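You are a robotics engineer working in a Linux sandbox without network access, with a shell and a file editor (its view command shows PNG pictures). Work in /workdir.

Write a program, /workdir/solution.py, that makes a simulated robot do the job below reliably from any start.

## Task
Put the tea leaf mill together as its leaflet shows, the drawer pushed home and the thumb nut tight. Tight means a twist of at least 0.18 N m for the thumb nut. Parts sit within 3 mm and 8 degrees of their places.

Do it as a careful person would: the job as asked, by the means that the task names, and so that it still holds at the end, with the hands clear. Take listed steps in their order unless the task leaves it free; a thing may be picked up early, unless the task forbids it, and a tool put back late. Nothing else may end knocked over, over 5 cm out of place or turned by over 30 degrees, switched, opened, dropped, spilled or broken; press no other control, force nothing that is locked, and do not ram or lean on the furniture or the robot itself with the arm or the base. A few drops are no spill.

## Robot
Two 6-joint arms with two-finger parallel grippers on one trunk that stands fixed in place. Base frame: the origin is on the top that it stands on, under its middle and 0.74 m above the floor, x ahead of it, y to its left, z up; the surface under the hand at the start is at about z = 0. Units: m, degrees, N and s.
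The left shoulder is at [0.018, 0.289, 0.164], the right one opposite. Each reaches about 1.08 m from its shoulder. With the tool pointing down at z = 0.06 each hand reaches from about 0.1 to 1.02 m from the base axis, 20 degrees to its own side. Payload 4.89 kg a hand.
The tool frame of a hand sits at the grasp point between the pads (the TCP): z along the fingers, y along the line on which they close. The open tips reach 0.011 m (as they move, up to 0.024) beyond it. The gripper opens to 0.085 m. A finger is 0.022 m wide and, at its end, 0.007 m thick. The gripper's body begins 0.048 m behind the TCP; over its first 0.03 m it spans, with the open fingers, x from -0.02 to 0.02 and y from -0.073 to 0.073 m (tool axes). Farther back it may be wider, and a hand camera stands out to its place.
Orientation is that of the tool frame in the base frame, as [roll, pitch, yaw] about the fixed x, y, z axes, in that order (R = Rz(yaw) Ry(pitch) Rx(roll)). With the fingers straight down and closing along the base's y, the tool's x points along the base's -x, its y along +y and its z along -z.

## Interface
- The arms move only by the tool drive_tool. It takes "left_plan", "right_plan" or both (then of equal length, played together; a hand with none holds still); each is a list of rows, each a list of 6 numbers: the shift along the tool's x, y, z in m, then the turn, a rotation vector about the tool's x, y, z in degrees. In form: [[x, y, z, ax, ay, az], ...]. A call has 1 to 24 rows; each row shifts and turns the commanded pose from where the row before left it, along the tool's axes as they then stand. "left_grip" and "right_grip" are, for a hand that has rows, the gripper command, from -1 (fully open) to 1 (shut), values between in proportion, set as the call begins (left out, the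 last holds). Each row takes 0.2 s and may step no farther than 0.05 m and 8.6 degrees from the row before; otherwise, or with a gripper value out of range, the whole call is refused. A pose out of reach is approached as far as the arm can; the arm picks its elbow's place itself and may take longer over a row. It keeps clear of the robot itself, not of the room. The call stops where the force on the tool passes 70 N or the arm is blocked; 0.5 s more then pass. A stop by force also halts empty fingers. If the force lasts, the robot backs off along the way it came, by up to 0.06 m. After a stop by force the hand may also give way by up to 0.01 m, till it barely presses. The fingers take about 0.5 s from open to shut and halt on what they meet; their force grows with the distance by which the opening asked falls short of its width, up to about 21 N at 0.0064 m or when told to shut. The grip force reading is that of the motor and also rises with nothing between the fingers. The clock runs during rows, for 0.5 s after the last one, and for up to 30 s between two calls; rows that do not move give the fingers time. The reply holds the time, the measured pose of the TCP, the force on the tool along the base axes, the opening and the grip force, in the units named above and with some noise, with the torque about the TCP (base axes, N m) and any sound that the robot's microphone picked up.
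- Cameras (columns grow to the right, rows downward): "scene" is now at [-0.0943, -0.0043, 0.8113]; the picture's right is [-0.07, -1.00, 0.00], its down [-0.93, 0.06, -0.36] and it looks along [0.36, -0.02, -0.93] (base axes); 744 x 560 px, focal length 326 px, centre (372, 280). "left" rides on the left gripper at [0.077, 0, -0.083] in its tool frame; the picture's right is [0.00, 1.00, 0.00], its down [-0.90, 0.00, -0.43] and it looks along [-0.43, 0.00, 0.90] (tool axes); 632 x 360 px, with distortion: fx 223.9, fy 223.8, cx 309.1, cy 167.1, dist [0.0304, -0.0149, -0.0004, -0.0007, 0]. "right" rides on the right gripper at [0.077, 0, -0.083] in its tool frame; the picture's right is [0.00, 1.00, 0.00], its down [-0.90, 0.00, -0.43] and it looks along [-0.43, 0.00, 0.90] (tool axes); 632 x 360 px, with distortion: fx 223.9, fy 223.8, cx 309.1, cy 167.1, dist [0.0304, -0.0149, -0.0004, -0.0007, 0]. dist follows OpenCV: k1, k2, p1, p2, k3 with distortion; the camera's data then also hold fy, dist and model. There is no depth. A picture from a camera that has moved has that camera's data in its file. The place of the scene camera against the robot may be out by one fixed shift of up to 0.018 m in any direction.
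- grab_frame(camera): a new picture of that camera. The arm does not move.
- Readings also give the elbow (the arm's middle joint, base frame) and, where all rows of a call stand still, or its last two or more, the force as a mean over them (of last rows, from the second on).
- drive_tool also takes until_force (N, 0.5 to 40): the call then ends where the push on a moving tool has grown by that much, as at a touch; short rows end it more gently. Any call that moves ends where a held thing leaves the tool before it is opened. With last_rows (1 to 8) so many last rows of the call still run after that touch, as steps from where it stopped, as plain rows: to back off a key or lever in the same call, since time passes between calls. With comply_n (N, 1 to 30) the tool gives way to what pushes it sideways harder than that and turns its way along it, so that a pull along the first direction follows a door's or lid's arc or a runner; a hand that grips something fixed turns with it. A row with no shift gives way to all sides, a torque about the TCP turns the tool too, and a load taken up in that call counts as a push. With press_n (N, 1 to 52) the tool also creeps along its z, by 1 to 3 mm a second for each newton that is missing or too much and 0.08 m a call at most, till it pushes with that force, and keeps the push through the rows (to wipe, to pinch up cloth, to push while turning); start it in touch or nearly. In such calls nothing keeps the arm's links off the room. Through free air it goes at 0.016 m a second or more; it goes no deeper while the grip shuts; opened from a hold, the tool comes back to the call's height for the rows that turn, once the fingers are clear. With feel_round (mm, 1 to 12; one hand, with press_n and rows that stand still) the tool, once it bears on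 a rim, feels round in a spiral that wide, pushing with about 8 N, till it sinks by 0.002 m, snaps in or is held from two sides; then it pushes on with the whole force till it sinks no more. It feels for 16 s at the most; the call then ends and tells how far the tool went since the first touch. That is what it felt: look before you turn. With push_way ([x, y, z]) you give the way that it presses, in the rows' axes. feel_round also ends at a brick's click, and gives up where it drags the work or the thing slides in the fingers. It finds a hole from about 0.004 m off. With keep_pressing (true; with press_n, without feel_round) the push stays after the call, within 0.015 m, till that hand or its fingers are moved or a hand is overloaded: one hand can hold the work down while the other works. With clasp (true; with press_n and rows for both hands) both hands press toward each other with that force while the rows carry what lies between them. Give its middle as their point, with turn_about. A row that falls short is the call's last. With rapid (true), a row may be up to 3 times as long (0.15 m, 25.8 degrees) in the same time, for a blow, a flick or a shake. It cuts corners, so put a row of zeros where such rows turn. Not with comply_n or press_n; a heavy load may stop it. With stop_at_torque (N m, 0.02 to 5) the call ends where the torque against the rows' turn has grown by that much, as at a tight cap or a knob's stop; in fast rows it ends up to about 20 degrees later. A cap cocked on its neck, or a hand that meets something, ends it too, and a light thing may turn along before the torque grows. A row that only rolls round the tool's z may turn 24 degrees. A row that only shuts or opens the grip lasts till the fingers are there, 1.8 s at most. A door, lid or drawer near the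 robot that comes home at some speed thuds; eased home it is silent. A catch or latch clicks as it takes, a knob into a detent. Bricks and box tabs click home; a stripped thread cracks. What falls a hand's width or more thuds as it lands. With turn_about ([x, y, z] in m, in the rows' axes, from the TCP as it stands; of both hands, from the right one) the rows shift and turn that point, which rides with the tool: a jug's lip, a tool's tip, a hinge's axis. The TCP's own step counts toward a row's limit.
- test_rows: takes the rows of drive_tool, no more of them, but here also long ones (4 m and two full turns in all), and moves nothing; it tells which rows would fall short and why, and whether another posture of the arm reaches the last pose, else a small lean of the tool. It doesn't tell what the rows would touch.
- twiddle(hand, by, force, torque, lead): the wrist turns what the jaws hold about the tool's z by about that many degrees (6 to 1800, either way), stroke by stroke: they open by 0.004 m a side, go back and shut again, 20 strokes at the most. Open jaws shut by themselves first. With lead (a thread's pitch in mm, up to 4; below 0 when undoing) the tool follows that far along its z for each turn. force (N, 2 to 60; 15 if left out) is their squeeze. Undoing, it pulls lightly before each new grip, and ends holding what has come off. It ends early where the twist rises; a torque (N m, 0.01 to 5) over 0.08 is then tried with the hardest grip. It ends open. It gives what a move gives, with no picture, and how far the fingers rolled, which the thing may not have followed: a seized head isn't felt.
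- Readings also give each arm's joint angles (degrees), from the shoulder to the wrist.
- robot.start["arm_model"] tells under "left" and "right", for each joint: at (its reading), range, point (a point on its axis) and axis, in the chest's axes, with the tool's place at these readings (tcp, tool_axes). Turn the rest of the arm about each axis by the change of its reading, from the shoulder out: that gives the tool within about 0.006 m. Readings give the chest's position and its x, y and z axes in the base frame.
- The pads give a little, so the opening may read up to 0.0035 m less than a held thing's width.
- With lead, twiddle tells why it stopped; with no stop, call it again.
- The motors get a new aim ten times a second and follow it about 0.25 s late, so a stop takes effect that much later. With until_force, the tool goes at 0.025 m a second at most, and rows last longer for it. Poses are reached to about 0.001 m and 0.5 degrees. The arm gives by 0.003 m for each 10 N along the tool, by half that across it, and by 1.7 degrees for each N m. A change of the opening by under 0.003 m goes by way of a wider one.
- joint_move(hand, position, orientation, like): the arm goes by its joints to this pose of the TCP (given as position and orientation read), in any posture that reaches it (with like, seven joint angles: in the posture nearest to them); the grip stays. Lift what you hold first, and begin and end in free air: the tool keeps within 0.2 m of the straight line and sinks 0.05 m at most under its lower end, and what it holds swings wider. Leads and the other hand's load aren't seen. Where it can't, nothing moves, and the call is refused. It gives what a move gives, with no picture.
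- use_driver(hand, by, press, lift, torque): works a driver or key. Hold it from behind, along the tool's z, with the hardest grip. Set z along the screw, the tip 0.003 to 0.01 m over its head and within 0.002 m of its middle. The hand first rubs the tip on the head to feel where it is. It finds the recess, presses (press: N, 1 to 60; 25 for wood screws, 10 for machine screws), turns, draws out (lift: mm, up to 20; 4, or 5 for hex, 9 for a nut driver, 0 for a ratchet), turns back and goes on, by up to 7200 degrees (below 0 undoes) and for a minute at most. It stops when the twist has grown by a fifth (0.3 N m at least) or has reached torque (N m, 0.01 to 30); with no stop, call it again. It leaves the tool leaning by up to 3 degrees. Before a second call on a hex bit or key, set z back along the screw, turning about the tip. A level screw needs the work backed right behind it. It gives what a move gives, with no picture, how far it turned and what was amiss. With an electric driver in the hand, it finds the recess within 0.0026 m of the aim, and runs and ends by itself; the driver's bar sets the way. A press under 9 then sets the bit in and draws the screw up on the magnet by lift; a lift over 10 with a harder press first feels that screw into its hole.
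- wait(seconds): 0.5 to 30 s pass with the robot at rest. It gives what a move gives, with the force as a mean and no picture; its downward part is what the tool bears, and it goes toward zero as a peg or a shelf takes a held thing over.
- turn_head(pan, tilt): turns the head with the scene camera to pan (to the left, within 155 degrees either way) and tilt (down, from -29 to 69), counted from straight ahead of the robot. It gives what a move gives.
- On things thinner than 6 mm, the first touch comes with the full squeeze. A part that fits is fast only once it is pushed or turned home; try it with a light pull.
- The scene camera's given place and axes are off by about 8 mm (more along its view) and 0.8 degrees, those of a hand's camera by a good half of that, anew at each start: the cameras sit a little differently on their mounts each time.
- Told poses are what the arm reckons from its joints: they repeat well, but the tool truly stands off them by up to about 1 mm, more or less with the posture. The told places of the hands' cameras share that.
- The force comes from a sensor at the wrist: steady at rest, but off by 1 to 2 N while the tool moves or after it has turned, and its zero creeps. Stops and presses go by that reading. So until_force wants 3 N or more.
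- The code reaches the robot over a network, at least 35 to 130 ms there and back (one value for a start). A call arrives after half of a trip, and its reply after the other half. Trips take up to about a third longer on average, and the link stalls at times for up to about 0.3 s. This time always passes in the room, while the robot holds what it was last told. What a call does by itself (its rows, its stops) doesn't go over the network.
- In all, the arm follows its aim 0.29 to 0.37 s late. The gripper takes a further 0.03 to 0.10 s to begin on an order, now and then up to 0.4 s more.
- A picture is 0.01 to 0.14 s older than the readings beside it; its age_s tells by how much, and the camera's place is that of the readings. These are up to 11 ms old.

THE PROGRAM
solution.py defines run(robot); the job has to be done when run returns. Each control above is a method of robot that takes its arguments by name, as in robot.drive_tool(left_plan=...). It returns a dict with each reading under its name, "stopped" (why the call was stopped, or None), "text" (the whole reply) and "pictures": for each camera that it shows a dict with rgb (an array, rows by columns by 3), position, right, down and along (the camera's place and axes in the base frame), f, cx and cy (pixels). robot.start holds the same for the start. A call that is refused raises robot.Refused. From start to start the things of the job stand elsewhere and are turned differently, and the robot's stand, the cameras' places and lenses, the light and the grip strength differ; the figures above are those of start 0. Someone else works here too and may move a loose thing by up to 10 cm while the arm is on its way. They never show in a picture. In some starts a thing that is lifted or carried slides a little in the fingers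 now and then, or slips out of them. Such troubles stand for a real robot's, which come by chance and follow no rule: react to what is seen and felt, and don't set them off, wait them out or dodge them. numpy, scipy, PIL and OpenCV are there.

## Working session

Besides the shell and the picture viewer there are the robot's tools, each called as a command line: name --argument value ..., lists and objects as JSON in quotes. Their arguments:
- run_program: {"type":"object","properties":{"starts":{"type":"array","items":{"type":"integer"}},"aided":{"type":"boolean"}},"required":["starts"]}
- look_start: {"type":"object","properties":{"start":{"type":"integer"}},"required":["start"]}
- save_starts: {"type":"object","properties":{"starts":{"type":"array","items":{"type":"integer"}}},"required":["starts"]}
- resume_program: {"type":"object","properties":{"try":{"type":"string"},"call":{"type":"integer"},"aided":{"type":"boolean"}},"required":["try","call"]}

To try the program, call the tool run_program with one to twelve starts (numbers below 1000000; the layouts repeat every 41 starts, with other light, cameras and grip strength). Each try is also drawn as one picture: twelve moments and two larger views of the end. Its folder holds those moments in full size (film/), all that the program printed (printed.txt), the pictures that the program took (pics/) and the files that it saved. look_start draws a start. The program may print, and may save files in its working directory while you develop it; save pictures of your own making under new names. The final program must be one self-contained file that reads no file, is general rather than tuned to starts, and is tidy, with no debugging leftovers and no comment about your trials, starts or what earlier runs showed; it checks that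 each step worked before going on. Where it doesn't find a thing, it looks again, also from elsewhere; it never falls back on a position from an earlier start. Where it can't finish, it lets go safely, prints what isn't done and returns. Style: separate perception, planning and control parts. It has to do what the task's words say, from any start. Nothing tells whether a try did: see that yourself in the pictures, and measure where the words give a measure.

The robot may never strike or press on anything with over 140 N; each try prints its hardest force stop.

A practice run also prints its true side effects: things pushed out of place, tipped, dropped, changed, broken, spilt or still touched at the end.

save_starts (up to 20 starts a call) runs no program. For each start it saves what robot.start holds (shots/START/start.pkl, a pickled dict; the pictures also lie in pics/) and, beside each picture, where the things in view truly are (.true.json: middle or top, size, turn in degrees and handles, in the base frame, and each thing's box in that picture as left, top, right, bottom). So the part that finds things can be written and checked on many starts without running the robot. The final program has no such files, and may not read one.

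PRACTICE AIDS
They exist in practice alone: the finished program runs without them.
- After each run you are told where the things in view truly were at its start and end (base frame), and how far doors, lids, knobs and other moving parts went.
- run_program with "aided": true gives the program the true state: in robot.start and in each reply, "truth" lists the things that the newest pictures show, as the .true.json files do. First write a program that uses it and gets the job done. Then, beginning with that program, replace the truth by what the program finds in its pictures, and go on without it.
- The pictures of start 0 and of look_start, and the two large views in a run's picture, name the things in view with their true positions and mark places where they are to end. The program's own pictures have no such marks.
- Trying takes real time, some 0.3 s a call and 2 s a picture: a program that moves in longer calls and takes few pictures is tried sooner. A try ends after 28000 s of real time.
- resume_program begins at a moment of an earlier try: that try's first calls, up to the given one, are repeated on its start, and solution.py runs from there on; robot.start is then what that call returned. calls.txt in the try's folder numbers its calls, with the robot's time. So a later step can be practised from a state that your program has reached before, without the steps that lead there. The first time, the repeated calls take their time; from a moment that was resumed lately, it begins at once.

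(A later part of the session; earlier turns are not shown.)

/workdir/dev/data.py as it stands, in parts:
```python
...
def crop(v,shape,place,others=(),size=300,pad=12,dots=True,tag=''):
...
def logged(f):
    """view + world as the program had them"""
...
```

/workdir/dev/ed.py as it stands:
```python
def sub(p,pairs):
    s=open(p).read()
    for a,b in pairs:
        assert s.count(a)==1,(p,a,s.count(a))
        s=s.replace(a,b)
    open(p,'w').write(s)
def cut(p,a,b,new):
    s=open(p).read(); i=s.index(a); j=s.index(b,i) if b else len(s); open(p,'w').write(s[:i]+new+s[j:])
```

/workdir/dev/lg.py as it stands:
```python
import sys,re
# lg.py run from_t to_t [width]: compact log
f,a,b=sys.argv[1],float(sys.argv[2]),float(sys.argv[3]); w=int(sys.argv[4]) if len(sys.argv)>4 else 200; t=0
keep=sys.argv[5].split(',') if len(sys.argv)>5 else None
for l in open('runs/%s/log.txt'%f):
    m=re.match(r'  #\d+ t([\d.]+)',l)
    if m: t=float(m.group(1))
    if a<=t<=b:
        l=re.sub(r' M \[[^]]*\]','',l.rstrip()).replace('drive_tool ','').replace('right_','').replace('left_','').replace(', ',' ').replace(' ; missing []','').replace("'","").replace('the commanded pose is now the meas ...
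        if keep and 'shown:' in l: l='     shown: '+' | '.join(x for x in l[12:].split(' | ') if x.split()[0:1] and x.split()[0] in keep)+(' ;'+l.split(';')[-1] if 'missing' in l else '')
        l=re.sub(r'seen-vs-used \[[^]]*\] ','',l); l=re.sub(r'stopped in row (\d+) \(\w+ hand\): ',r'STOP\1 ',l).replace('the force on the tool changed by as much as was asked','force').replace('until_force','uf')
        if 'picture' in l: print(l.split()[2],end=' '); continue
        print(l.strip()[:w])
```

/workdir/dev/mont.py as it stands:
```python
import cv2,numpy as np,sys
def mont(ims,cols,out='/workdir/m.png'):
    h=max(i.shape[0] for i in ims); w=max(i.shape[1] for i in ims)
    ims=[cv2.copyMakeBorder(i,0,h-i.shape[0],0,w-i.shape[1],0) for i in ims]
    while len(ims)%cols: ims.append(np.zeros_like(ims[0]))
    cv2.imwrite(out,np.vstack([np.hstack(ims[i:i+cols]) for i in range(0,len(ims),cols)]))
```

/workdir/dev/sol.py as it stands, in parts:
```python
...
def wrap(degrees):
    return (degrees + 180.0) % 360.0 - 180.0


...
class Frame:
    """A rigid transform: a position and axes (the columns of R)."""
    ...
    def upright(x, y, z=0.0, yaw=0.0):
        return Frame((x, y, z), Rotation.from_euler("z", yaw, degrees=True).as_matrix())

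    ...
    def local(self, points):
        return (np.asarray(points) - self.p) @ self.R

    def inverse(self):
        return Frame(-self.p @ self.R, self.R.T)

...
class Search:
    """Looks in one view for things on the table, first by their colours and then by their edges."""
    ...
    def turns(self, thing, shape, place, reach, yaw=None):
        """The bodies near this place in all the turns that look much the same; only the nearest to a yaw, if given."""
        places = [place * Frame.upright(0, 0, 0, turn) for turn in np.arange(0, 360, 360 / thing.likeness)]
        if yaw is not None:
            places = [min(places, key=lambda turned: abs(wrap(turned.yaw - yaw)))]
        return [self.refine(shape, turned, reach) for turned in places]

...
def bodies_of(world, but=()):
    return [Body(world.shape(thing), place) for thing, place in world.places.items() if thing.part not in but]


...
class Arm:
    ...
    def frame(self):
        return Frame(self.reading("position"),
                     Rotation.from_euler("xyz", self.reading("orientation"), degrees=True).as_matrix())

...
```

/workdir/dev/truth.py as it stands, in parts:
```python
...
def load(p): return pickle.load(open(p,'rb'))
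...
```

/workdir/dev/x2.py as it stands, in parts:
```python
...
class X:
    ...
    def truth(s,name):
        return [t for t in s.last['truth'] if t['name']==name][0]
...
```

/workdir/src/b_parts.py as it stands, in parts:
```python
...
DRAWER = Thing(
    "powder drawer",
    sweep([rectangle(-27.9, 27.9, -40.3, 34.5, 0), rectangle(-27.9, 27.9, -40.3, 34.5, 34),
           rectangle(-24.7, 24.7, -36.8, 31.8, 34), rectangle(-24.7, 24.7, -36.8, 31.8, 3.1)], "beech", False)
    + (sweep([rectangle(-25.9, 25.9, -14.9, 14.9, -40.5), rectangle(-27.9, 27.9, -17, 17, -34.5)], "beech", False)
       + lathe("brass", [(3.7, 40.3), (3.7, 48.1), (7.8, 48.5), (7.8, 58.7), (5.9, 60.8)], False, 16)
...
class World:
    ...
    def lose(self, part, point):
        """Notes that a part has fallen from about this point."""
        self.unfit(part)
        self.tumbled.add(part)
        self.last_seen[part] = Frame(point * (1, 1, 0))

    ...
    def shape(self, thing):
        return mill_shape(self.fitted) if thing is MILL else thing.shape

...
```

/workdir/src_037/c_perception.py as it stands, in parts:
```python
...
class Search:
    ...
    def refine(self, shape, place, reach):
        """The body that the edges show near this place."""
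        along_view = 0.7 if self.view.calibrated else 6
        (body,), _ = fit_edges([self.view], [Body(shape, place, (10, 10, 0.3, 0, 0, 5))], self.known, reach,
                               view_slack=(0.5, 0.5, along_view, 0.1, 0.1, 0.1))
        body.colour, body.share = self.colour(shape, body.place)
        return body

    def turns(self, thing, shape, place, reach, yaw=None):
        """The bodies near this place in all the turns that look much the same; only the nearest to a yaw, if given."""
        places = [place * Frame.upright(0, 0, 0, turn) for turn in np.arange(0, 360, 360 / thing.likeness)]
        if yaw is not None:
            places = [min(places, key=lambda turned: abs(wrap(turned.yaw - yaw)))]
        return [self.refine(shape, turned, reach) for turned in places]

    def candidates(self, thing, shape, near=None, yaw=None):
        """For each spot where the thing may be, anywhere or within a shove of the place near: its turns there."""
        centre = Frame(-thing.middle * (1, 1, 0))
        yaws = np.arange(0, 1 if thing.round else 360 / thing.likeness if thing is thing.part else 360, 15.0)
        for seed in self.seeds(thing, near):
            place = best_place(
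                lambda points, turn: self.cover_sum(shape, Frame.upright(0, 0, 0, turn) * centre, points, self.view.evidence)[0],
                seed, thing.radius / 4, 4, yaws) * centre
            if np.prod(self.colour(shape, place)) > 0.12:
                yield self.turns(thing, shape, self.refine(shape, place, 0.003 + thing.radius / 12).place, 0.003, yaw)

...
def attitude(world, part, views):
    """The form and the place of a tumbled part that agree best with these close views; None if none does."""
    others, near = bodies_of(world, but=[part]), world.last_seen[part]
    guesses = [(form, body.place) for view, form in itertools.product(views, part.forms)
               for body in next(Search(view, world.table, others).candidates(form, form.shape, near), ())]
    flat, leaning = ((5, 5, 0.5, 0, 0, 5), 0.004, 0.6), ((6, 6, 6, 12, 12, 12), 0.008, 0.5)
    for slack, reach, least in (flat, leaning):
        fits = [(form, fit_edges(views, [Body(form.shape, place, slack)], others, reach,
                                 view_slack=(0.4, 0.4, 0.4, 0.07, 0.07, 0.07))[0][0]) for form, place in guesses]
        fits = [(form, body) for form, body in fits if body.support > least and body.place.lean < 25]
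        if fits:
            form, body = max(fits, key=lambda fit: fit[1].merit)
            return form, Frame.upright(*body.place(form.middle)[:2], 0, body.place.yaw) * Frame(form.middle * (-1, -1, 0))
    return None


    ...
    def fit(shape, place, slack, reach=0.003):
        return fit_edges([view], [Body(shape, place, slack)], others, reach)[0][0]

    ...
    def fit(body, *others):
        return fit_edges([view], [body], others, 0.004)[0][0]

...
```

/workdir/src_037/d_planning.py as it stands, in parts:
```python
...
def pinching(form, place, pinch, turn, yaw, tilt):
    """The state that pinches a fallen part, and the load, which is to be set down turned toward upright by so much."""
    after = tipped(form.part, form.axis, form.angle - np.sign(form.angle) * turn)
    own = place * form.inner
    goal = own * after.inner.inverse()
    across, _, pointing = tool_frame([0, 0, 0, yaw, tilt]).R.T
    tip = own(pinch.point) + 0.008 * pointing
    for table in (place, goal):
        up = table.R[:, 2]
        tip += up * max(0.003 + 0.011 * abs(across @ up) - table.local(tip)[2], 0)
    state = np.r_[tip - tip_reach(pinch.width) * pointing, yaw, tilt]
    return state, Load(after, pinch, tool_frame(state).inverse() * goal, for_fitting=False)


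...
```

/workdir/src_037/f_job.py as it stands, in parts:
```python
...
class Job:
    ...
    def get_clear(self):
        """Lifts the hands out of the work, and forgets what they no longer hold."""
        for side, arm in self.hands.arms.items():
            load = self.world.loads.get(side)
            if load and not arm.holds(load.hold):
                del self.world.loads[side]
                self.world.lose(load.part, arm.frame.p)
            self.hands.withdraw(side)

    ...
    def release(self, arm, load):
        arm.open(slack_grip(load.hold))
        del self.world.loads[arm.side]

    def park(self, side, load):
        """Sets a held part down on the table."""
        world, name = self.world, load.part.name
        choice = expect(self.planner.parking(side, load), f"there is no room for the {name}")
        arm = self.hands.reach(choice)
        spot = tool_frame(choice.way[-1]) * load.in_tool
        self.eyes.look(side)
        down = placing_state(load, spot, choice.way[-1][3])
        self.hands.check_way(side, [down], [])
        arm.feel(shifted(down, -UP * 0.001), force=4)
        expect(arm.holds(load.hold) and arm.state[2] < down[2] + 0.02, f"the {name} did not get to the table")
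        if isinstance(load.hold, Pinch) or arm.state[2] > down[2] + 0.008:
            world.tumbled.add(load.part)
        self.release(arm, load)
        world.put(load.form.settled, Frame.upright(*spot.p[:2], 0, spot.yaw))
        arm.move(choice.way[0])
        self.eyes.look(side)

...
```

```bash
cd /workdir && python3 dev/lg.py 037_start22 165 420 190 base,drawer | cut -c1-220 | grep -v "grip:" | head -130
```

```text
#102 t167.8 l 11 rows  [530.3 -7.3 447.7 -30.3 -0.2] F [-0.1 0.3 -0.4] o 0.0852
#104 t170.7 r 10 rows  [413.5 -132.1 307.7 -0.1 0.3] F [-1.5 2.1 -2.1] o 0.0309
#106 t172.4 r 4 rows  [348.9 -55.4 302.3 7.6 -0.3] F [-1.9 2.0 -2.0] o 0.0309
#108 t174.8 r 8 rows  [266.9 181.1 237.2 8.5 0.0] F [-1.6 1.3 -2.1] o 0.0309
#110 t177.0 r 7 rows  [187.7 248.5 139.5 39.0 -31.9] F [-1.2 0.9 -1.7] o 0.0309
v023 shown: base c0.82 s0.84 v0.6 e[1.2 -0.5] y0.3 | drawer c0.74 s0.68 v1.0 e[-4.8 -4.3] y-179.5
#113 t183.0 r 15 rows {uf: 5.0} [177.9 240.7 73.0 39.5 -31.7] F [-0.3 0.6 0.4] o 0.0801
v024 shown: base c0.70 s0.70 v0.2 e[2.1 1.7] y1.6 | drawer c0.69 s0.74 v1.0 e[-5.0 -3.6] y-179.6
#115 t186.9 r 11 rows {uf: 5.0} [158.4 224.5 31.1 39.5 -32.0] F [-0.1 0.2 0.0] o 0.0801
v025 load: FIRST s0.71 slip [0.0 0.0 0.0] true-used [-11.3 -9.0 0.0] tilt 0/0
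shown:
#119 t191.7 r 8 rows  [186.9 248.5 139.3 39.0 -32.0] F [0.2 -0.2 -1.1] o 0.0564
>> slide_in right [301.0 -89.0 44.0 -21.0 -32.0] score 0.001 drawer
#121 t195.3 r 13 rows  [290.0 0.9 252.7 4.1 -0.0] F [-0.4 0.8 -1.3] o 0.0564
#123 t197.9 r 9 rows  [413.5 -132.3 308.0 -0.4 -0.1] F [-0.7 0.6 -1.4] o 0.0564
#125 t201.8 r 15 rows  [680.6 -286.9 450.0 0.2 -0.1] F [-0.8 0.4 -0.9] o 0.0564
#127 t204.7 l 10 rows  [679.2 287.1 450.4 0.4 -0.3] F [-0.6 0.7 -0.1] o 0.0852
#129 t209.3 r 19 rows  [340.7 -102.6 224.3 -20.9 -31.7] F [-0.1 0.5 -1.8] o 0.0564
v026 load:  s0.73 slip [-0.5 -2.4 -2.4] true-used [-14.2 5.5 -0.8] tilt 4/3
shown: base c0.57 s0.80 v0.5 e[1.1 -0.4] y0.0
#131 t216.5 r 24 rows {uf: 5.0} [342.6 -103.6 112.7 -21.0 -34.7] F [0.2 -0.1 -0.2] o 0.0564
#132 t220.1 r 14 rows {uf: 5.0} [343.2 -105.4 49.0 -21.0 -34.6] F [2.1 -0.9 0.6] o 0.0564
v027 load:  s0.49 slip [-0.5 -2.4 -2.4] true-used [-12.9 5.0 17.5] tilt 26/0
shown: base c0.63 s0.84 v0.5 e[0.2 0.3] y-0.2
#134 t222.1 r 2 rows {uf: 5.0} [342.1 -103.9 48.4 -21.0 -34.7] F [4.9 -2.8 0.7] o 0.0564
v028 load:  s0.48 slip [-0.5 -2.4 -2.4] true-used [-12.8 5.5 18.1] tilt 26/0
shown: base c0.62 s0.81 v0.5 e[0.0 0.1] y-0.0
#136 t224.1 r 1 rows {uf: 5.0} [338.8 -102.4 48.2 -21.5 -33.9] F [5.3 -1.9 -0.8] o 0.0564
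v029 load:  s0.50 slip [-0.5 -2.4 -2.4] true-used [-12.7 5.0 17.6] tilt 26/1
shown: base c0.59 s0.83 v0.5 e[-0.2 -0.3] y0.2
#138 t226.1 r 1 rows {uf: 5.0} [336.7 -100.8 48.1 -20.4 -34.2] F [4.9 -1.5 -0.9] o 0.0564
v030 load:  s0.46 slip [-0.5 -2.4 -2.4] true-used [-12.5 4.5 17.5] tilt 26/0
shown: base c0.62 s0.83 v0.5 e[-0.6 0.1] y-0.0
#140 t228.0 r 1 rows {uf: 5.0} [334.7 -100.1 49.0 -20.8 -34.5] F [4.9 -2.1 -1.2] o 0.0564
PRINT Setback: the part does not come into line with the mill
#141 t233.6 r 24 rows {uf: 12} [332.1 -99.7 165.5 -20.9 -34.6] F [-0.3 0.0 -0.8] o 0.0564
#142 t237.0 r 13 rows {uf: 12} [334.8 -99.3 225.4 -20.9 -34.6] F [0.2 0.1 -0.7] o 0.0564
>> slide_in right [294.0 -85.0 43.0 -21.0 -34.0] score 0.015 drawer
#144 t238.0 r 1 rows  [334.0 -100.3 225.2 -21.4 -34.3] F [0.0 0.3 -0.5] o 0.0564
v031 load:  s0.49 slip [-0.5 -2.4 -2.4] true-used [-12.8 4.9 18.4] tilt 26/0
shown:
#146 t244.9 r 24 rows {uf: 5.0} [334.2 -100.5 111.2 -20.9 -34.2] F [-0.2 -0.2 0.0] o 0.0564
#147 t248.3 r 13 rows {uf: 5.0} [333.9 -100.6 50.5 -20.9 -34.6] F [0.4 0.2 -0.4] o 0.0564
v032 load:  s0.47 slip [-0.5 -2.4 -2.4] true-used [-12.6 5.2 18.0] tilt 27/0
shown: base c0.64 s0.80 v0.5 e[-0.2 0.0] y0.0
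#149 t250.3 r 1 rows {uf: 5.0} [333.5 -100.5 50.7 -20.9 -34.6] F [0.6 -0.4 -0.2] o 0.0564 STOP1 force; the commanded pose now lies on the rows line as far along as the tool got {STOP1 "force
PRINT Setback: the part met something on its way to the mill
#150 t255.9 r 24 rows {uf: 12} [333.9 -100.1 169.1 -20.9 -34.6] F [0.1 0.4 -0.8] o 0.0564
#151 t259.0 r 12 rows {uf: 12} [333.6 -101.5 224.9 -20.9 -34.6] F [-0.3 -0.5 -0.4] o 0.0564
>> park right drawer
#153 t262.2 r 11 rows  [466.9 103.8 239.2 -43.2 -36.9] F [-0.5 -0.5 -0.7] o 0.0564
#155 t264.6 r 8 rows  [453.6 264.1 225.4 -50.7 -34.2] F [-0.4 -0.3 -0.5] o 0.0564
v033 load:  s0.42 slip [-0.5 -2.4 -2.4] true-used [-8.6 11.0 18.2] tilt 26/0
shown: base c0.64 s0.81 v0.4 e[0.3 -0.7] y0.5
#157 t271.4 r 24 rows {uf: 4} [452.9 264.7 105.6 -50.7 -34.4] F [0.3 -0.3 -0.3] o 0.0564
#158 t275.5 r 16 rows {uf: 4} [453.3 264.1 35.3 -50.7 -34.6] F [0.3 0.3 0.5] o 0.0564 STOP16 force; the commanded pose now lies on the rows line as far along as the tool got {STOP16 "force; 
#161 t279.4 r 9 rows  [453.6 264.1 224.6 -50.7 -34.8] F [0.0 -0.2 -0.7] o 0.0723
v034 shown: base c0.65 s0.77 v0.4 e[0.4 0.3] y-0.0 | drawer c0.91 s0.80 v1.0 e[-2.2 2.9] y0.5
>> take right [422.0 302.0 28.0 130.0 0.0] score 0.013 drawer
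#164 t282.4 r 3 rows  [383.7 249.8 216.8 -37.2 -31.9] F [0.1 0.2 -0.2] o 0.0723
#166 t287.4 r 21 rows  [393.8 234.2 235.1 116.0 -0.6] F [1.6 -1.0 3.0] o 0.0723
#168 t289.1 r 3 rows  [421.7 302.2 224.7 129.6 0.4] F [1.6 -1.6 2.9] o 0.0723
v035 shown: drawer c0.91 s0.70 v1.0 e[-2.5 2.7] y0.5
#171 t296.4 r 24 rows {uf: 5.0} [422.2 302.5 106.8 129.5 -0.3] F [0.1 0.4 0.3] o 0.0804
#172 t298.8 r 8 rows {uf: 5.0} [421.5 301.5 78.0 129.5 0.1] F [0.0 0.3 -0.3] o 0.0804
v036 shown: drawer c0.88 s0.66 v1.0 e[-2.1 2.8] y0.4
#174 t302.7 r 12 rows {uf: 5.0} [422.0 302.0 27.5 129.5 0.1] F [0.0 -0.2 -0.1] o 0.0804
v037 load: FIRST s0.67 slip [0.0 0.0 0.0] true-used [1.8 -1.5 -0.0] tilt 0/0
shown:
#178 t308.7 r 12 rows  [421.7 301.8 224.5 129.5 -0.2] F [-0.1 -0.4 -0.4] o 0.0564
>> park right drawer
#180 t312.6 r 13 rows  [432.3 273.5 224.8 219.0 0.1] F [-0.3 -0.4 -0.4] o 0.0564
v038 load:  s0.64 slip [-0.5 0.1 -3.7] true-used [1.5 0.8 0.7] tilt 0/4
shown: base c0.76 s0.74 v0.3 e[0.8 0.2] y1.6
#182 t319.4 r 24 rows {uf: 4} [432.1 273.7 106.1 219.5 -2.3] F [0.0 -0.4 -0.3] o 0.0564
#183 t323.6 r 17 rows {uf: 4} [431.7 272.2 28.7 219.5 -3.6] F [-0.5 -0.2 3.2] o 0.0564
#186 t327.5 r 9 rows  [431.9 273.2 225.3 219.5 -0.1] F [0.1 0.1 -0.6] o 0.0723
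v039 shown: base c0.62 s0.72 v0.4 e[-0.4 -0.3] y-0.0 | drawer c0.84 s0.82 v1.0 e[-0.1 -0.1] y0.5
>> take right [426.0 267.0 31.0 220.0 -32.0] score 0.009 drawer
#189 t330.6 l 6 rows  [558.0 415.2 499.7 15.2 0.2] F [-0.4 0.2 -0.5] o 0.0852
#191 t332.5 r 5 rows  [397.2 244.0 225.6 219.4 -32.0] F [-1.2 1.9 0.2] o 0.0723
v040 shown: drawer c0.88 s0.89 v1.0 e[-0.3 -0.7] y0.4
#194 t339.6 r 24 rows {uf: 5.0} [396.4 244.0 109.0 219.4 -32.0] F [0.1 -0.1 0.4] o 0.0804
#195 t342.2 r 9 rows {uf: 5.0} [405.7 249.2 72.4 219.3 -31.8] F [-0.2 -0.5 0.2] o 0.0804
v041 shown: drawer c0.77 s0.91 v1.0 e[-0.4 -0.5] y0.3
#197 t345.5 r 11 rows {uf: 5.0} [425.6 267.4 31.3 219.4 -32.0] F [-0.3 0.0 -0.1] o 0.0804
v042 load: FIRST s0.92 slip [0.0 0.0 0.0] true-used [1.2 1.2 -0.0] tilt 0/0
shown:
#201 t351.4 r 12 rows  [397.2 244.9 224.7 219.4 -32.0] F [-0.5 0.0 -1.3] o 0.0564
>> slide_in right [291.0 -84.0 44.0 -21.0 -32.0] score 0.013 drawer
#203 t357.0 r 23 rows  [288.5 -0.5 252.3 49.0 -0.1] F [0.4 -0.3 -2.2] o 0.0564
#205 t360.0 r 11 rows  [331.3 -99.1 225.2 -21.2 -31.7] F [-0.8 0.4 -4.0] o 0.0564
v043 load:  s0.89 slip [0.0 0.0 0.0] true-used [-0.9 -0.1 0.0] tilt 0/0
shown: base c0.56 s0.82 v0.4 e[0.3 -0.3] y0.7
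#207 t367.1 r 24 rows {uf: 5.0} [330.8 -97.9 111.7 -20.2 -32.0] F [0.4 -1.1 0.3] o 0.0564
#208 t370.8 r 15 rows {uf: 5.0} [331.4 -98.1 43.8 -20.2 -32.0] F [-0.3 0.3 -0.6] o 0.0564
v044 load:  s0.89 slip [0.0 0.0 0.0] true-used [-0.8 0.3 -0.7] tilt 0/0
shown: base c0.69 s0.92 v0.5 e[-0.7 0.5] y0.0
#210 t374.0 r 7 rows {uf: 10 comply_n: 1.5} [308.9 -90.1 45.0 -21.1 -32.3] F [1.8 -0.6 3.6] o 0.0564
v045 load:  s0.86 slip [0.0 0.0 0.0] true-used [-1.3 -0.0 -0.0] tilt 0/0
shown:
#212 t377.5 r 8 rows {uf: 10 comply_n: 1.5} [278.8 -78.9 45.1 -21.1 -32.1] F [1.4 -0.7 2.7] o 0.0564
v046 load:  s0.91 slip [0.0 0.0 0.0] true-used [-0.3 0.8 -0.0] tilt 0/0
shown: base c0.70 s0.79 v0.5 e[-0.0 0.2] y0.1
#214 t381.8 r 12 rows {uf: 10} [328.7 -98.6 43.2 -21.2 -32.0] F [-0.8 0.1 -0.5] o 0.0564
PRINT Setback: the drawer does not go in
#215 t387.3 r 24 rows {uf: 12} [329.6 -99.0 161.7 -21.2 -32.0] F [0.3 -0.1 -1.1] o 0.0564
#216 t390.8 r 14 rows {uf: 12} [329.2 -98.5 225.8 -21.2 -32.0] F [0.3 -0.1 -0.2] o 0.0564
>> slide_in right [286.0 -82.0 44.0 -21.0 -32.0] score 0.015 drawer
#218 t392.1 r 2 rows  [326.3 -96.7 225.1 -20.7 -32.1] F [0.2 -0.1 0.4] o 0.0564
v047 load:  s0.89 slip [0.0 0.0 0.0] true-used [-0.7 -0.2 -0.0] tilt 0/1
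shown: base c0.59 s0.89 v0.4 e[0.6 -0.2] y-0.0
#220 t399.4 r 24 rows {uf: 5.0} [326.3 -97.7 111.6 -21.2 -32.0] F [0.1 -0.2 0.0] o 0.0564
#221 t402.9 r 14 rows {uf: 5.0} [326.1 -97.4 46.2 -20.7 -31.9] F [-0.2 0.1 -0.3] o 0.0564
v048 load:  s0.90 slip [0.0 0.0 0.0] true-used [-0.6 0.4 -0.1] tilt 0/0
shown: base c0.69 s0.90 v0.5 e[-0.2 0.4] y-0.3
#223 t406.1 r 7 rows {uf: 10 comply_n: 1.5} [303.4 -88.5 45.6 -21.2 -32.3] F [0.5 -0.1 -0.7] o 0.0564
v049 load:  s0.88 slip [0.0 0.0 0.0] true-used [0.1 0.3 0.4] tilt 0/0
shown: base c0.77 s0.88 v0.5 e[-0.6 0.6] y-0.3
#225 t409.4 r 8 rows {uf: 10 comply_n: 1.5} [274.1 -77.0 46.3 -21.1 -32.3] F [0.2 0.1 -0.1] o 0.0564
v050 load:  s0.90 slip [0.0 0.0 0.0] true-used [-0.5 -0.2 -0.3] tilt 0/0
shown: base c0.73 s0.75 v0.5 e[0.2 0.2] y0.0
>> push_home
#228 t416.0 r 15 rows {uf: 5.0} [336.2 -101.7 43.9 -21.2 -31.9] F [-0.6 0.1 -0.3] o 0.0723
```

```bash
cd /workdir && python3 dev/lg.py 037_start6 95 175 190 base,drawer | cut -c1-220 | head -60
```

```text
#64 t95.8 r 11 rows {uf: 5.0} [88.3 196.5 30.1 1.1 -42.2] F [-0.3 0.2 -0.2] o 0.08
#65 t97.5 r 3 rows {grip: 1.0} [88.3 196.8 30.4 1.1 -42.2] F [-0.3 0.2 -0.4] o 0.0564
v014 load: FIRST s0.86 slip [0.0 0.0 0.0] true-used [-1.6 -0.4 -0.1] tilt 0/0
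shown:
#68 t100.6 r 8 rows  [132.9 197.5 139.9 1.5 -42.1] F [-0.3 -0.2 -1.6] o 0.0564
>> slide_in right [337.0 140.0 39.0 66.0 -42.0] score 0.009 drawer
#70 t104.8 r 13 rows  [289.1 0.3 251.8 -7.8 -0.1] F [1.8 -0.9 -0.8] o 0.0564
#72 t107.3 r 9 rows  [413.2 -133.6 308.5 -11.1 0.1] F [0.8 -0.7 -1.3] o 0.0564
#74 t111.1 r 15 rows  [680.7 -284.6 450.1 0.1 -0.2] F [0.3 -1.2 -0.7] o 0.0564
#76 t113.8 l 10 rows  [680.6 285.8 450.5 -0.4 -0.2] F [0.0 0.3 0.5] o 0.0852
#78 t119.3 r 24 rows  [367.8 161.2 233.5 63.4 -40.0] F [-0.7 -0.9 0.4] o 0.0564
#80 t120.4 r 2 rows  [355.7 180.9 224.5 66.4 -42.3] F [-1.1 -1.3 0.8] o 0.0564
v015 load:  s0.70 slip [-1.3 -4.2 -1.8] true-used [-0.9 -3.2 -0.5] tilt 7/2
shown:
#82 t126.6 r 24 rows {uf: 5.0} [355.3 182.4 112.2 66.0 -43.7] F [-0.9 -0.1 -0.8] o 0.0564
#83 t130.1 r 14 rows {uf: 5.0} [356.6 182.0 54.0 66.0 -43.7] F [0.7 0.3 -0.5] o 0.0564 STOP14 force; the commanded pose now lies on the rows line as far along as the tool got {STOP14 "force;
PRINT Setback: the part met something on its way to the mill
#84 t135.6 r 24 rows {uf: 12} [356.2 182.3 172.6 66.1 -44.0] F [-0.4 0.0 -1.0] o 0.0564
#85 t138.1 r 9 rows {uf: 12} [356.4 182.2 213.4 66.1 -43.6] F [0.5 0.3 -0.3] o 0.0564
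>> slide_in right [337.0 140.0 39.0 66.0 -44.0] score 0.001 drawer
#87 t139.3 r 2 rows  [355.2 181.4 225.3 66.1 -43.5] F [0.2 0.1 0.0] o 0.0564
v016 load:  s0.71 slip [-2.1 -6.9 -7.3] true-used [-1.2 -1.8 0.6] tilt 12/6
shown: base c0.75 s0.86 v0.2 e[0.2 0.5] y-0.1
#89 t140.9 r 24 rows {uf: 5.0} [355.4 181.0 225.3 66.2 -45.0] F [-0.5 -0.6 0.2] o 0.0564
PRINT Setback: the part met something on its way to the mill
#90 t142.8 r 6 rows {uf: 12} [355.3 181.1 199.9 66.1 -45.0] F [0.0 0.1 -0.5] o 0.0564
>> park right drawer
#92 t144.7 r 5 rows  [341.2 107.9 230.8 61.0 -50.2] F [0.4 0.8 -1.0] o 0.0564
#94 t147.0 r 8 rows  [243.6 -20.6 268.5 57.2 -50.2] F [0.6 1.2 -1.0] o 0.0564
#96 t149.6 r 9 rows  [186.3 -70.1 224.8 0.9 -49.3] F [2.4 2.0 -2.4] o 0.0564
v017 load:  s0.75 slip [-2.1 -6.9 -7.3] true-used [-2.5 -0.5 0.5] tilt 6/0
shown:
#98 t155.5 r 24 rows {uf: 4} [187.9 -69.9 105.9 0.9 -49.3] F [-1.1 -0.6 0.1] o 0.0564
#99 t159.2 r 15 rows {uf: 4} [187.6 -69.6 39.8 0.9 -49.3] F [-0.3 0.8 0.2] o 0.0564 STOP15 force; the commanded pose now lies on the rows line as far along as the tool got {STOP15 "force; th
#100 t160.5 r 2 rows {grip: -0.69} [187.6 -69.6 39.8 0.9 -49.3] F [0.3 0.7 0.9] o 0.0724
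#102 t163.0 r 9 rows  [186.6 -70.0 225.6 1.4 -49.3] F [0.3 0.9 0.3] o 0.0724
v018 shown: drawer c0.75 s0.85 v1.0 e[1.0 -0.6] y0.2
>> take right [178.0 -70.0 31.0 1.0 -32.0] score 0.015 drawer
#105 t165.1 r 4 rows  [215.0 -68.6 225.0 1.0 -32.0] F [0.8 -0.2 0.5] o 0.0724
#106 t166.4 r 2 rows {grip: -0.88} [214.9 -68.6 225.0 1.0 -31.9] F [1.0 -0.3 -0.2] o 0.0804
v019 shown: drawer c0.75 s0.79 v1.0 e[0.8 -0.3] y-0.1
#108 t172.3 r 24 rows {uf: 5.0} [216.3 -68.9 108.3 1.0 -31.9] F [0.1 0.1 0.2] o 0.0804
#109 t174.8 r 9 rows {uf: 5.0} [204.8 -70.1 72.8 1.0 -31.9] F [0.0 -0.7 0.7] o 0.0804
v020 shown: drawer c0.75 s0.90 v1.0 e[1.4 -0.2] y-0.3
```

```bash
cd /workdir && grep -o "picture v0[0-9]*\|drawer c[^|;]*" runs/037_start22/log.txt | head -50 | tr '\n' ' ' | sed 's/picture/\n/g'; cat > dev/t_dr.py <<'EOF'
from data import *
import sys
ims=[]
for n in map(int,sys.argv[2:]):
    v,W=logged(f'runs/{sys.argv[1]}/v{n:03d}.pkl'); P=v.truth[DRAWER]; S=Search(v,W.table,bodies_of(W,but=[DRAWER])); row=[]
    for b in S.turns(DRAWER,DRAWER.shape,P,.004 if v.calibrated else .012):
        row.append(crop(v,DRAWER.shape,b.place,size=300,tag='%d +%d-%d c%.2f'%(n,b.support*b.points,(1-b.support)*b.points,b.colour)))
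    ims.append(np.vstack(row))
cv2.imwrite('m.png',np.hstack(ims))
EOF
rm -f m.png; python3 dev/t_dr.py 037_start22 3 4 23 24
```

```text
 v001 
 v002 
 v003 
 v004 drawer c0.98 s0.77 v1.0 e[2.0, -2.9] y-0.3  drawer c0.97 s0.66 v1.0 e[-6.3, -3.1] y0.5  
 v005 
 v006 drawer c0.95 s0.85 v1.0 e[1.3, 4.8] y-0.6  
 v007 drawer c0.99 s0.94 v1.0 e[0.8, -2.7] y0.2  
 v008 drawer c0.96 s0.83 v1.0 e[-0.7, 0.5] y0.3  drawer c0.99 s0.93 v1.0 e[-1.3, -0.7] y0.5  
 v009 drawer c0.97 s0.85 v1.0 e[-1.1, 0.2] y0.1  
 v010 drawer c0.98 s0.91 v1.0 e[-1.7, -0.2] y0.3  
 v011 drawer c1.00 s0.88 v0.9 e[-1.0, -0.5] y0.4  
 v012 drawer c0.97 s0.90 v1.0 e[-1.6, 0.5] y-0.3  
 v013 drawer c1.00 s0.91 v0.8 e[-1.2, 0.2] y0.3  
 v014 drawer c0.99 s0.90 v1.0 e[-1.4, -0.3] y0.5  
 v015 drawer c0.98 s0.90 v1.0 e[-1.9, 0.8] y0.2  
 v016 drawer c0.96 s0.90 v1.0 e[-4.3, -4.2] y0.4  
 v017 drawer c0.97 s0.83 v1.0 e[5.5, -1.0] y0.9  
 v018 drawer c0.93 s0.91 v1.0 e[-3.7, -3.9] y0.2  
 v019 drawer c0.97 s0.88 v1.0 e[-4.4, -3.4] y0.2  
 v020 drawer c0.97 s0.79 v1.0 e[4.7, -0.4] y0.5  
 v021 drawer c0.92 s0.87 v1.0 e[-4.7, -3.5] y0.4  
 v022 drawer c0.90 s0.74 v1.0 e[-5.2, -4.2] y-179.8  drawer c0.91 s0.62 v1.0 e[-5.6, -3.7] y179.9  drawer c0.89 s0.81 v1.0 e[-5.4, -3.7] y-179.8  
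 v023 drawer c0.74 s0.68 v1.0 e[-4.8, -4.3] y-179.5  
 v024 drawer c0.69 s0.74 v1.0 e[-5.0, -3.6] y-179.6  
 v025 
 v026 
```

View /workdir/m.png

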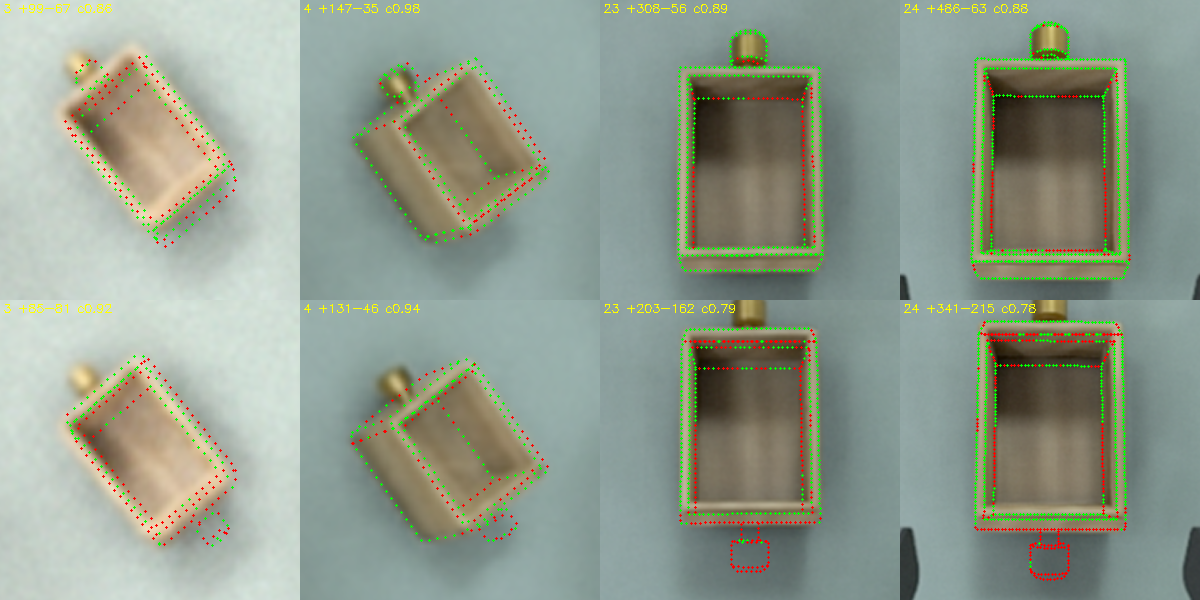

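```bash
cd /workdir && python3 - <<'EOF'
import sys; sys.path.insert(0,'dev')
from ed import *
cut('src/c_perception.py','    def turns(self, thing, shape, place, reach, yaw=None):','    def candidates(','''    def turns(self, thing, shape, place, reach, yaw=None):
        """The bodies near this place in all the turns that look much the same; only the nearest to a yaw, if given."""
        pivot = Frame(shape.pieces[0].mean(axis=0) * (1, 1, 0))
        turns = [pivot * Frame.upright(0, 0, 0, turn) * pivot.inverse() for turn in np.arange(0, 360, 360 / thing.likeness)]
        if yaw is not None:
            turns = [min(turns, key=lambda turn: abs(wrap((place * turn).yaw - yaw)))]
        body = self.refine(shape, place * turns[0], reach)
        return [body, *(self.refine(shape, body.place * turn, reach) for turn in turns[1:])]

''')
sub('src/c_perception.py',[("form, body = max(fits, key=lambda fit: fit[1].merit)","form, body = max(fits, key=lambda fit: fit[1].points * (3 * fit[1].support - 1))  # edges found count double")])
sub('src/d_planning.py',[('''    for table in (place, goal):
        up = table.R[:, 2]
        tip += up * max(0.003 + 0.011 * abs(across @ up) - table.local(tip)[2], 0)
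''','''    for table, gap in ((place, 0.002), (goal, -0.001)):
        up = table.R[:, 2]
        tip += up * max(gap + 0.011 * abs(across @ up) - table.local(tip)[2], 0)
''')])
sub('src/f_job.py',[('''                del self.world.loads[side]
                self.world.lose(load.part, arm.frame.p)
''','''                self.release(arm, load)
                self.world.lose(load.part, arm.frame.p)
''')])
EOF
python3 dev/build.py; python3 dev/lg.py 037_start25 225 300 170 base,ring,drawer | cut -c1-200 | grep -v "grip:" | head -60;
```

```text
#132 t227.7 r 23 rows {uf: 12 comply_n: 1.5} [289.6 -70.9 108.2 104.9 -29.1] F [0.3 -1.2 0.5] o 0.048 STOP23 force; the commanded pose now lies on the rows line as far al
v031 load:  s0.73 slip [0.2 3.9 2.9] true-used [-0.8 0.7 -3.5] tilt 5/0
shown: base c0.57 s0.81 v0.4 e[-0.2 -0.5] y0.3
#134 t246.1 r 2 rows {press_n: 8 feel_round: 3} [289.1 -70.4 105.2 106.2 -29.4] F [2.0 -1.3 5.6] o 0.048  {the right tool went since the first touch: [-0.0006 0.0002 -0.0
TEXT t: 246.1 | the right tool went since the first touch: [-0.0006 0.0002 -0.003]
#135 t247.2 r 2 rows {uf: 12 comply_n: 1.5} [289.1 -70.3 105.1 106.4 -29.4] F [1.2 -2.3 18.1] o 0.048
v032 load:  s0.77 slip [0.2 5.0 7.3] true-used [-0.7 0.5 -3.4] tilt 0/5
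shown: base c0.63 s0.77 v0.4 e[-0.2 0.2] y-0.4
#137 t265.4 r 2 rows {press_n: 8 feel_round: 3} [287.2 -69.8 105.1 103.4 -29.5] F [3.4 -4.3 9.0] o 0.048  {the right tool went since the first touch: [-0.002 0.0006 0.0]}
TEXT t: 265.4 | the right tool went since the first touch: [-0.002 0.0006 0.0]
#138 t266.6 r 2 rows {uf: 12 comply_n: 1.5} [287.3 -69.5 105.2 104.1 -29.6] F [0.5 -0.4 1.2] o 0.048 STOP2 force; the commanded pose now lies on the rows line as far alon
PRINT Setback: the burr ring does not go down
#139 t272.1 r 24 rows {uf: 12} [287.2 -70.9 222.8 104.1 -29.5] F [-0.2 0.1 -1.3] o 0.048
#140 t273.1 r 1 rows {uf: 12} [287.2 -69.4 224.6 104.1 -29.5] F [0.9 -0.3 -0.3] o 0.048
>> put_on right [290.0 -71.0 102.0 90.0 -25.0] score 0.015 ring
#142 t274.7 r 3 rows  [290.8 -71.0 227.7 90.0 -24.8] F [0.1 -0.8 0.4] o 0.048
v033 load:  s0.79 slip [0.4 4.0 3.6] true-used [-0.7 0.5 -2.7] tilt 5/4
shown: base c0.62 s0.84 v0.4 e[0.2 0.7] y-0.1
PRINT Setback: the leaf mill base has moved
>> park right ring
#145 t278.7 r 7 rows  [297.9 74.7 224.5 104.8 -28.7] F [0.3 -0.6 0.5] o 0.048
v034 load:  s0.79 slip [0.4 4.0 3.6] true-used [-1.2 -0.1 -2.8] tilt 1/0
shown: base c0.69 s0.81 v1.0 e[0.2 -0.2] y0.0
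#147 t284.9 r 24 rows {uf: 4} [297.9 75.8 106.2 104.8 -28.4] F [0.2 0.1 -1.0] o 0.048
#148 t289.1 r 17 rows {uf: 4} [297.9 74.2 30.3 105.1 -28.4] F [0.4 0.2 0.9] o 0.048 STOP17 force; the commanded pose now lies on the rows line as far along as the tool go
#151 t293.0 r 9 rows  [299.4 73.6 225.6 105.1 -28.4] F [-0.5 1.5 -0.5] o 0.064
v035 shown: base c0.68 s0.80 v1.0 e[0.1 -0.4] y0.3 | ring c0.99 s0.70 v1.0 e[1.0 -0.4]
>> take right [299.0 75.0 32.0 90.0 -32.0] score 0.013 ring
#154 t295.8 r 3 rows  [299.4 112.0 225.3 89.9 -31.9] F [-0.3 -0.5 -0.4] o 0.064
v036 shown: base c0.69 s0.77 v1.0 e[0.3 -0.1] y0.1 | ring c0.96 s0.87 v1.0 e[1.4 -0.1]
```

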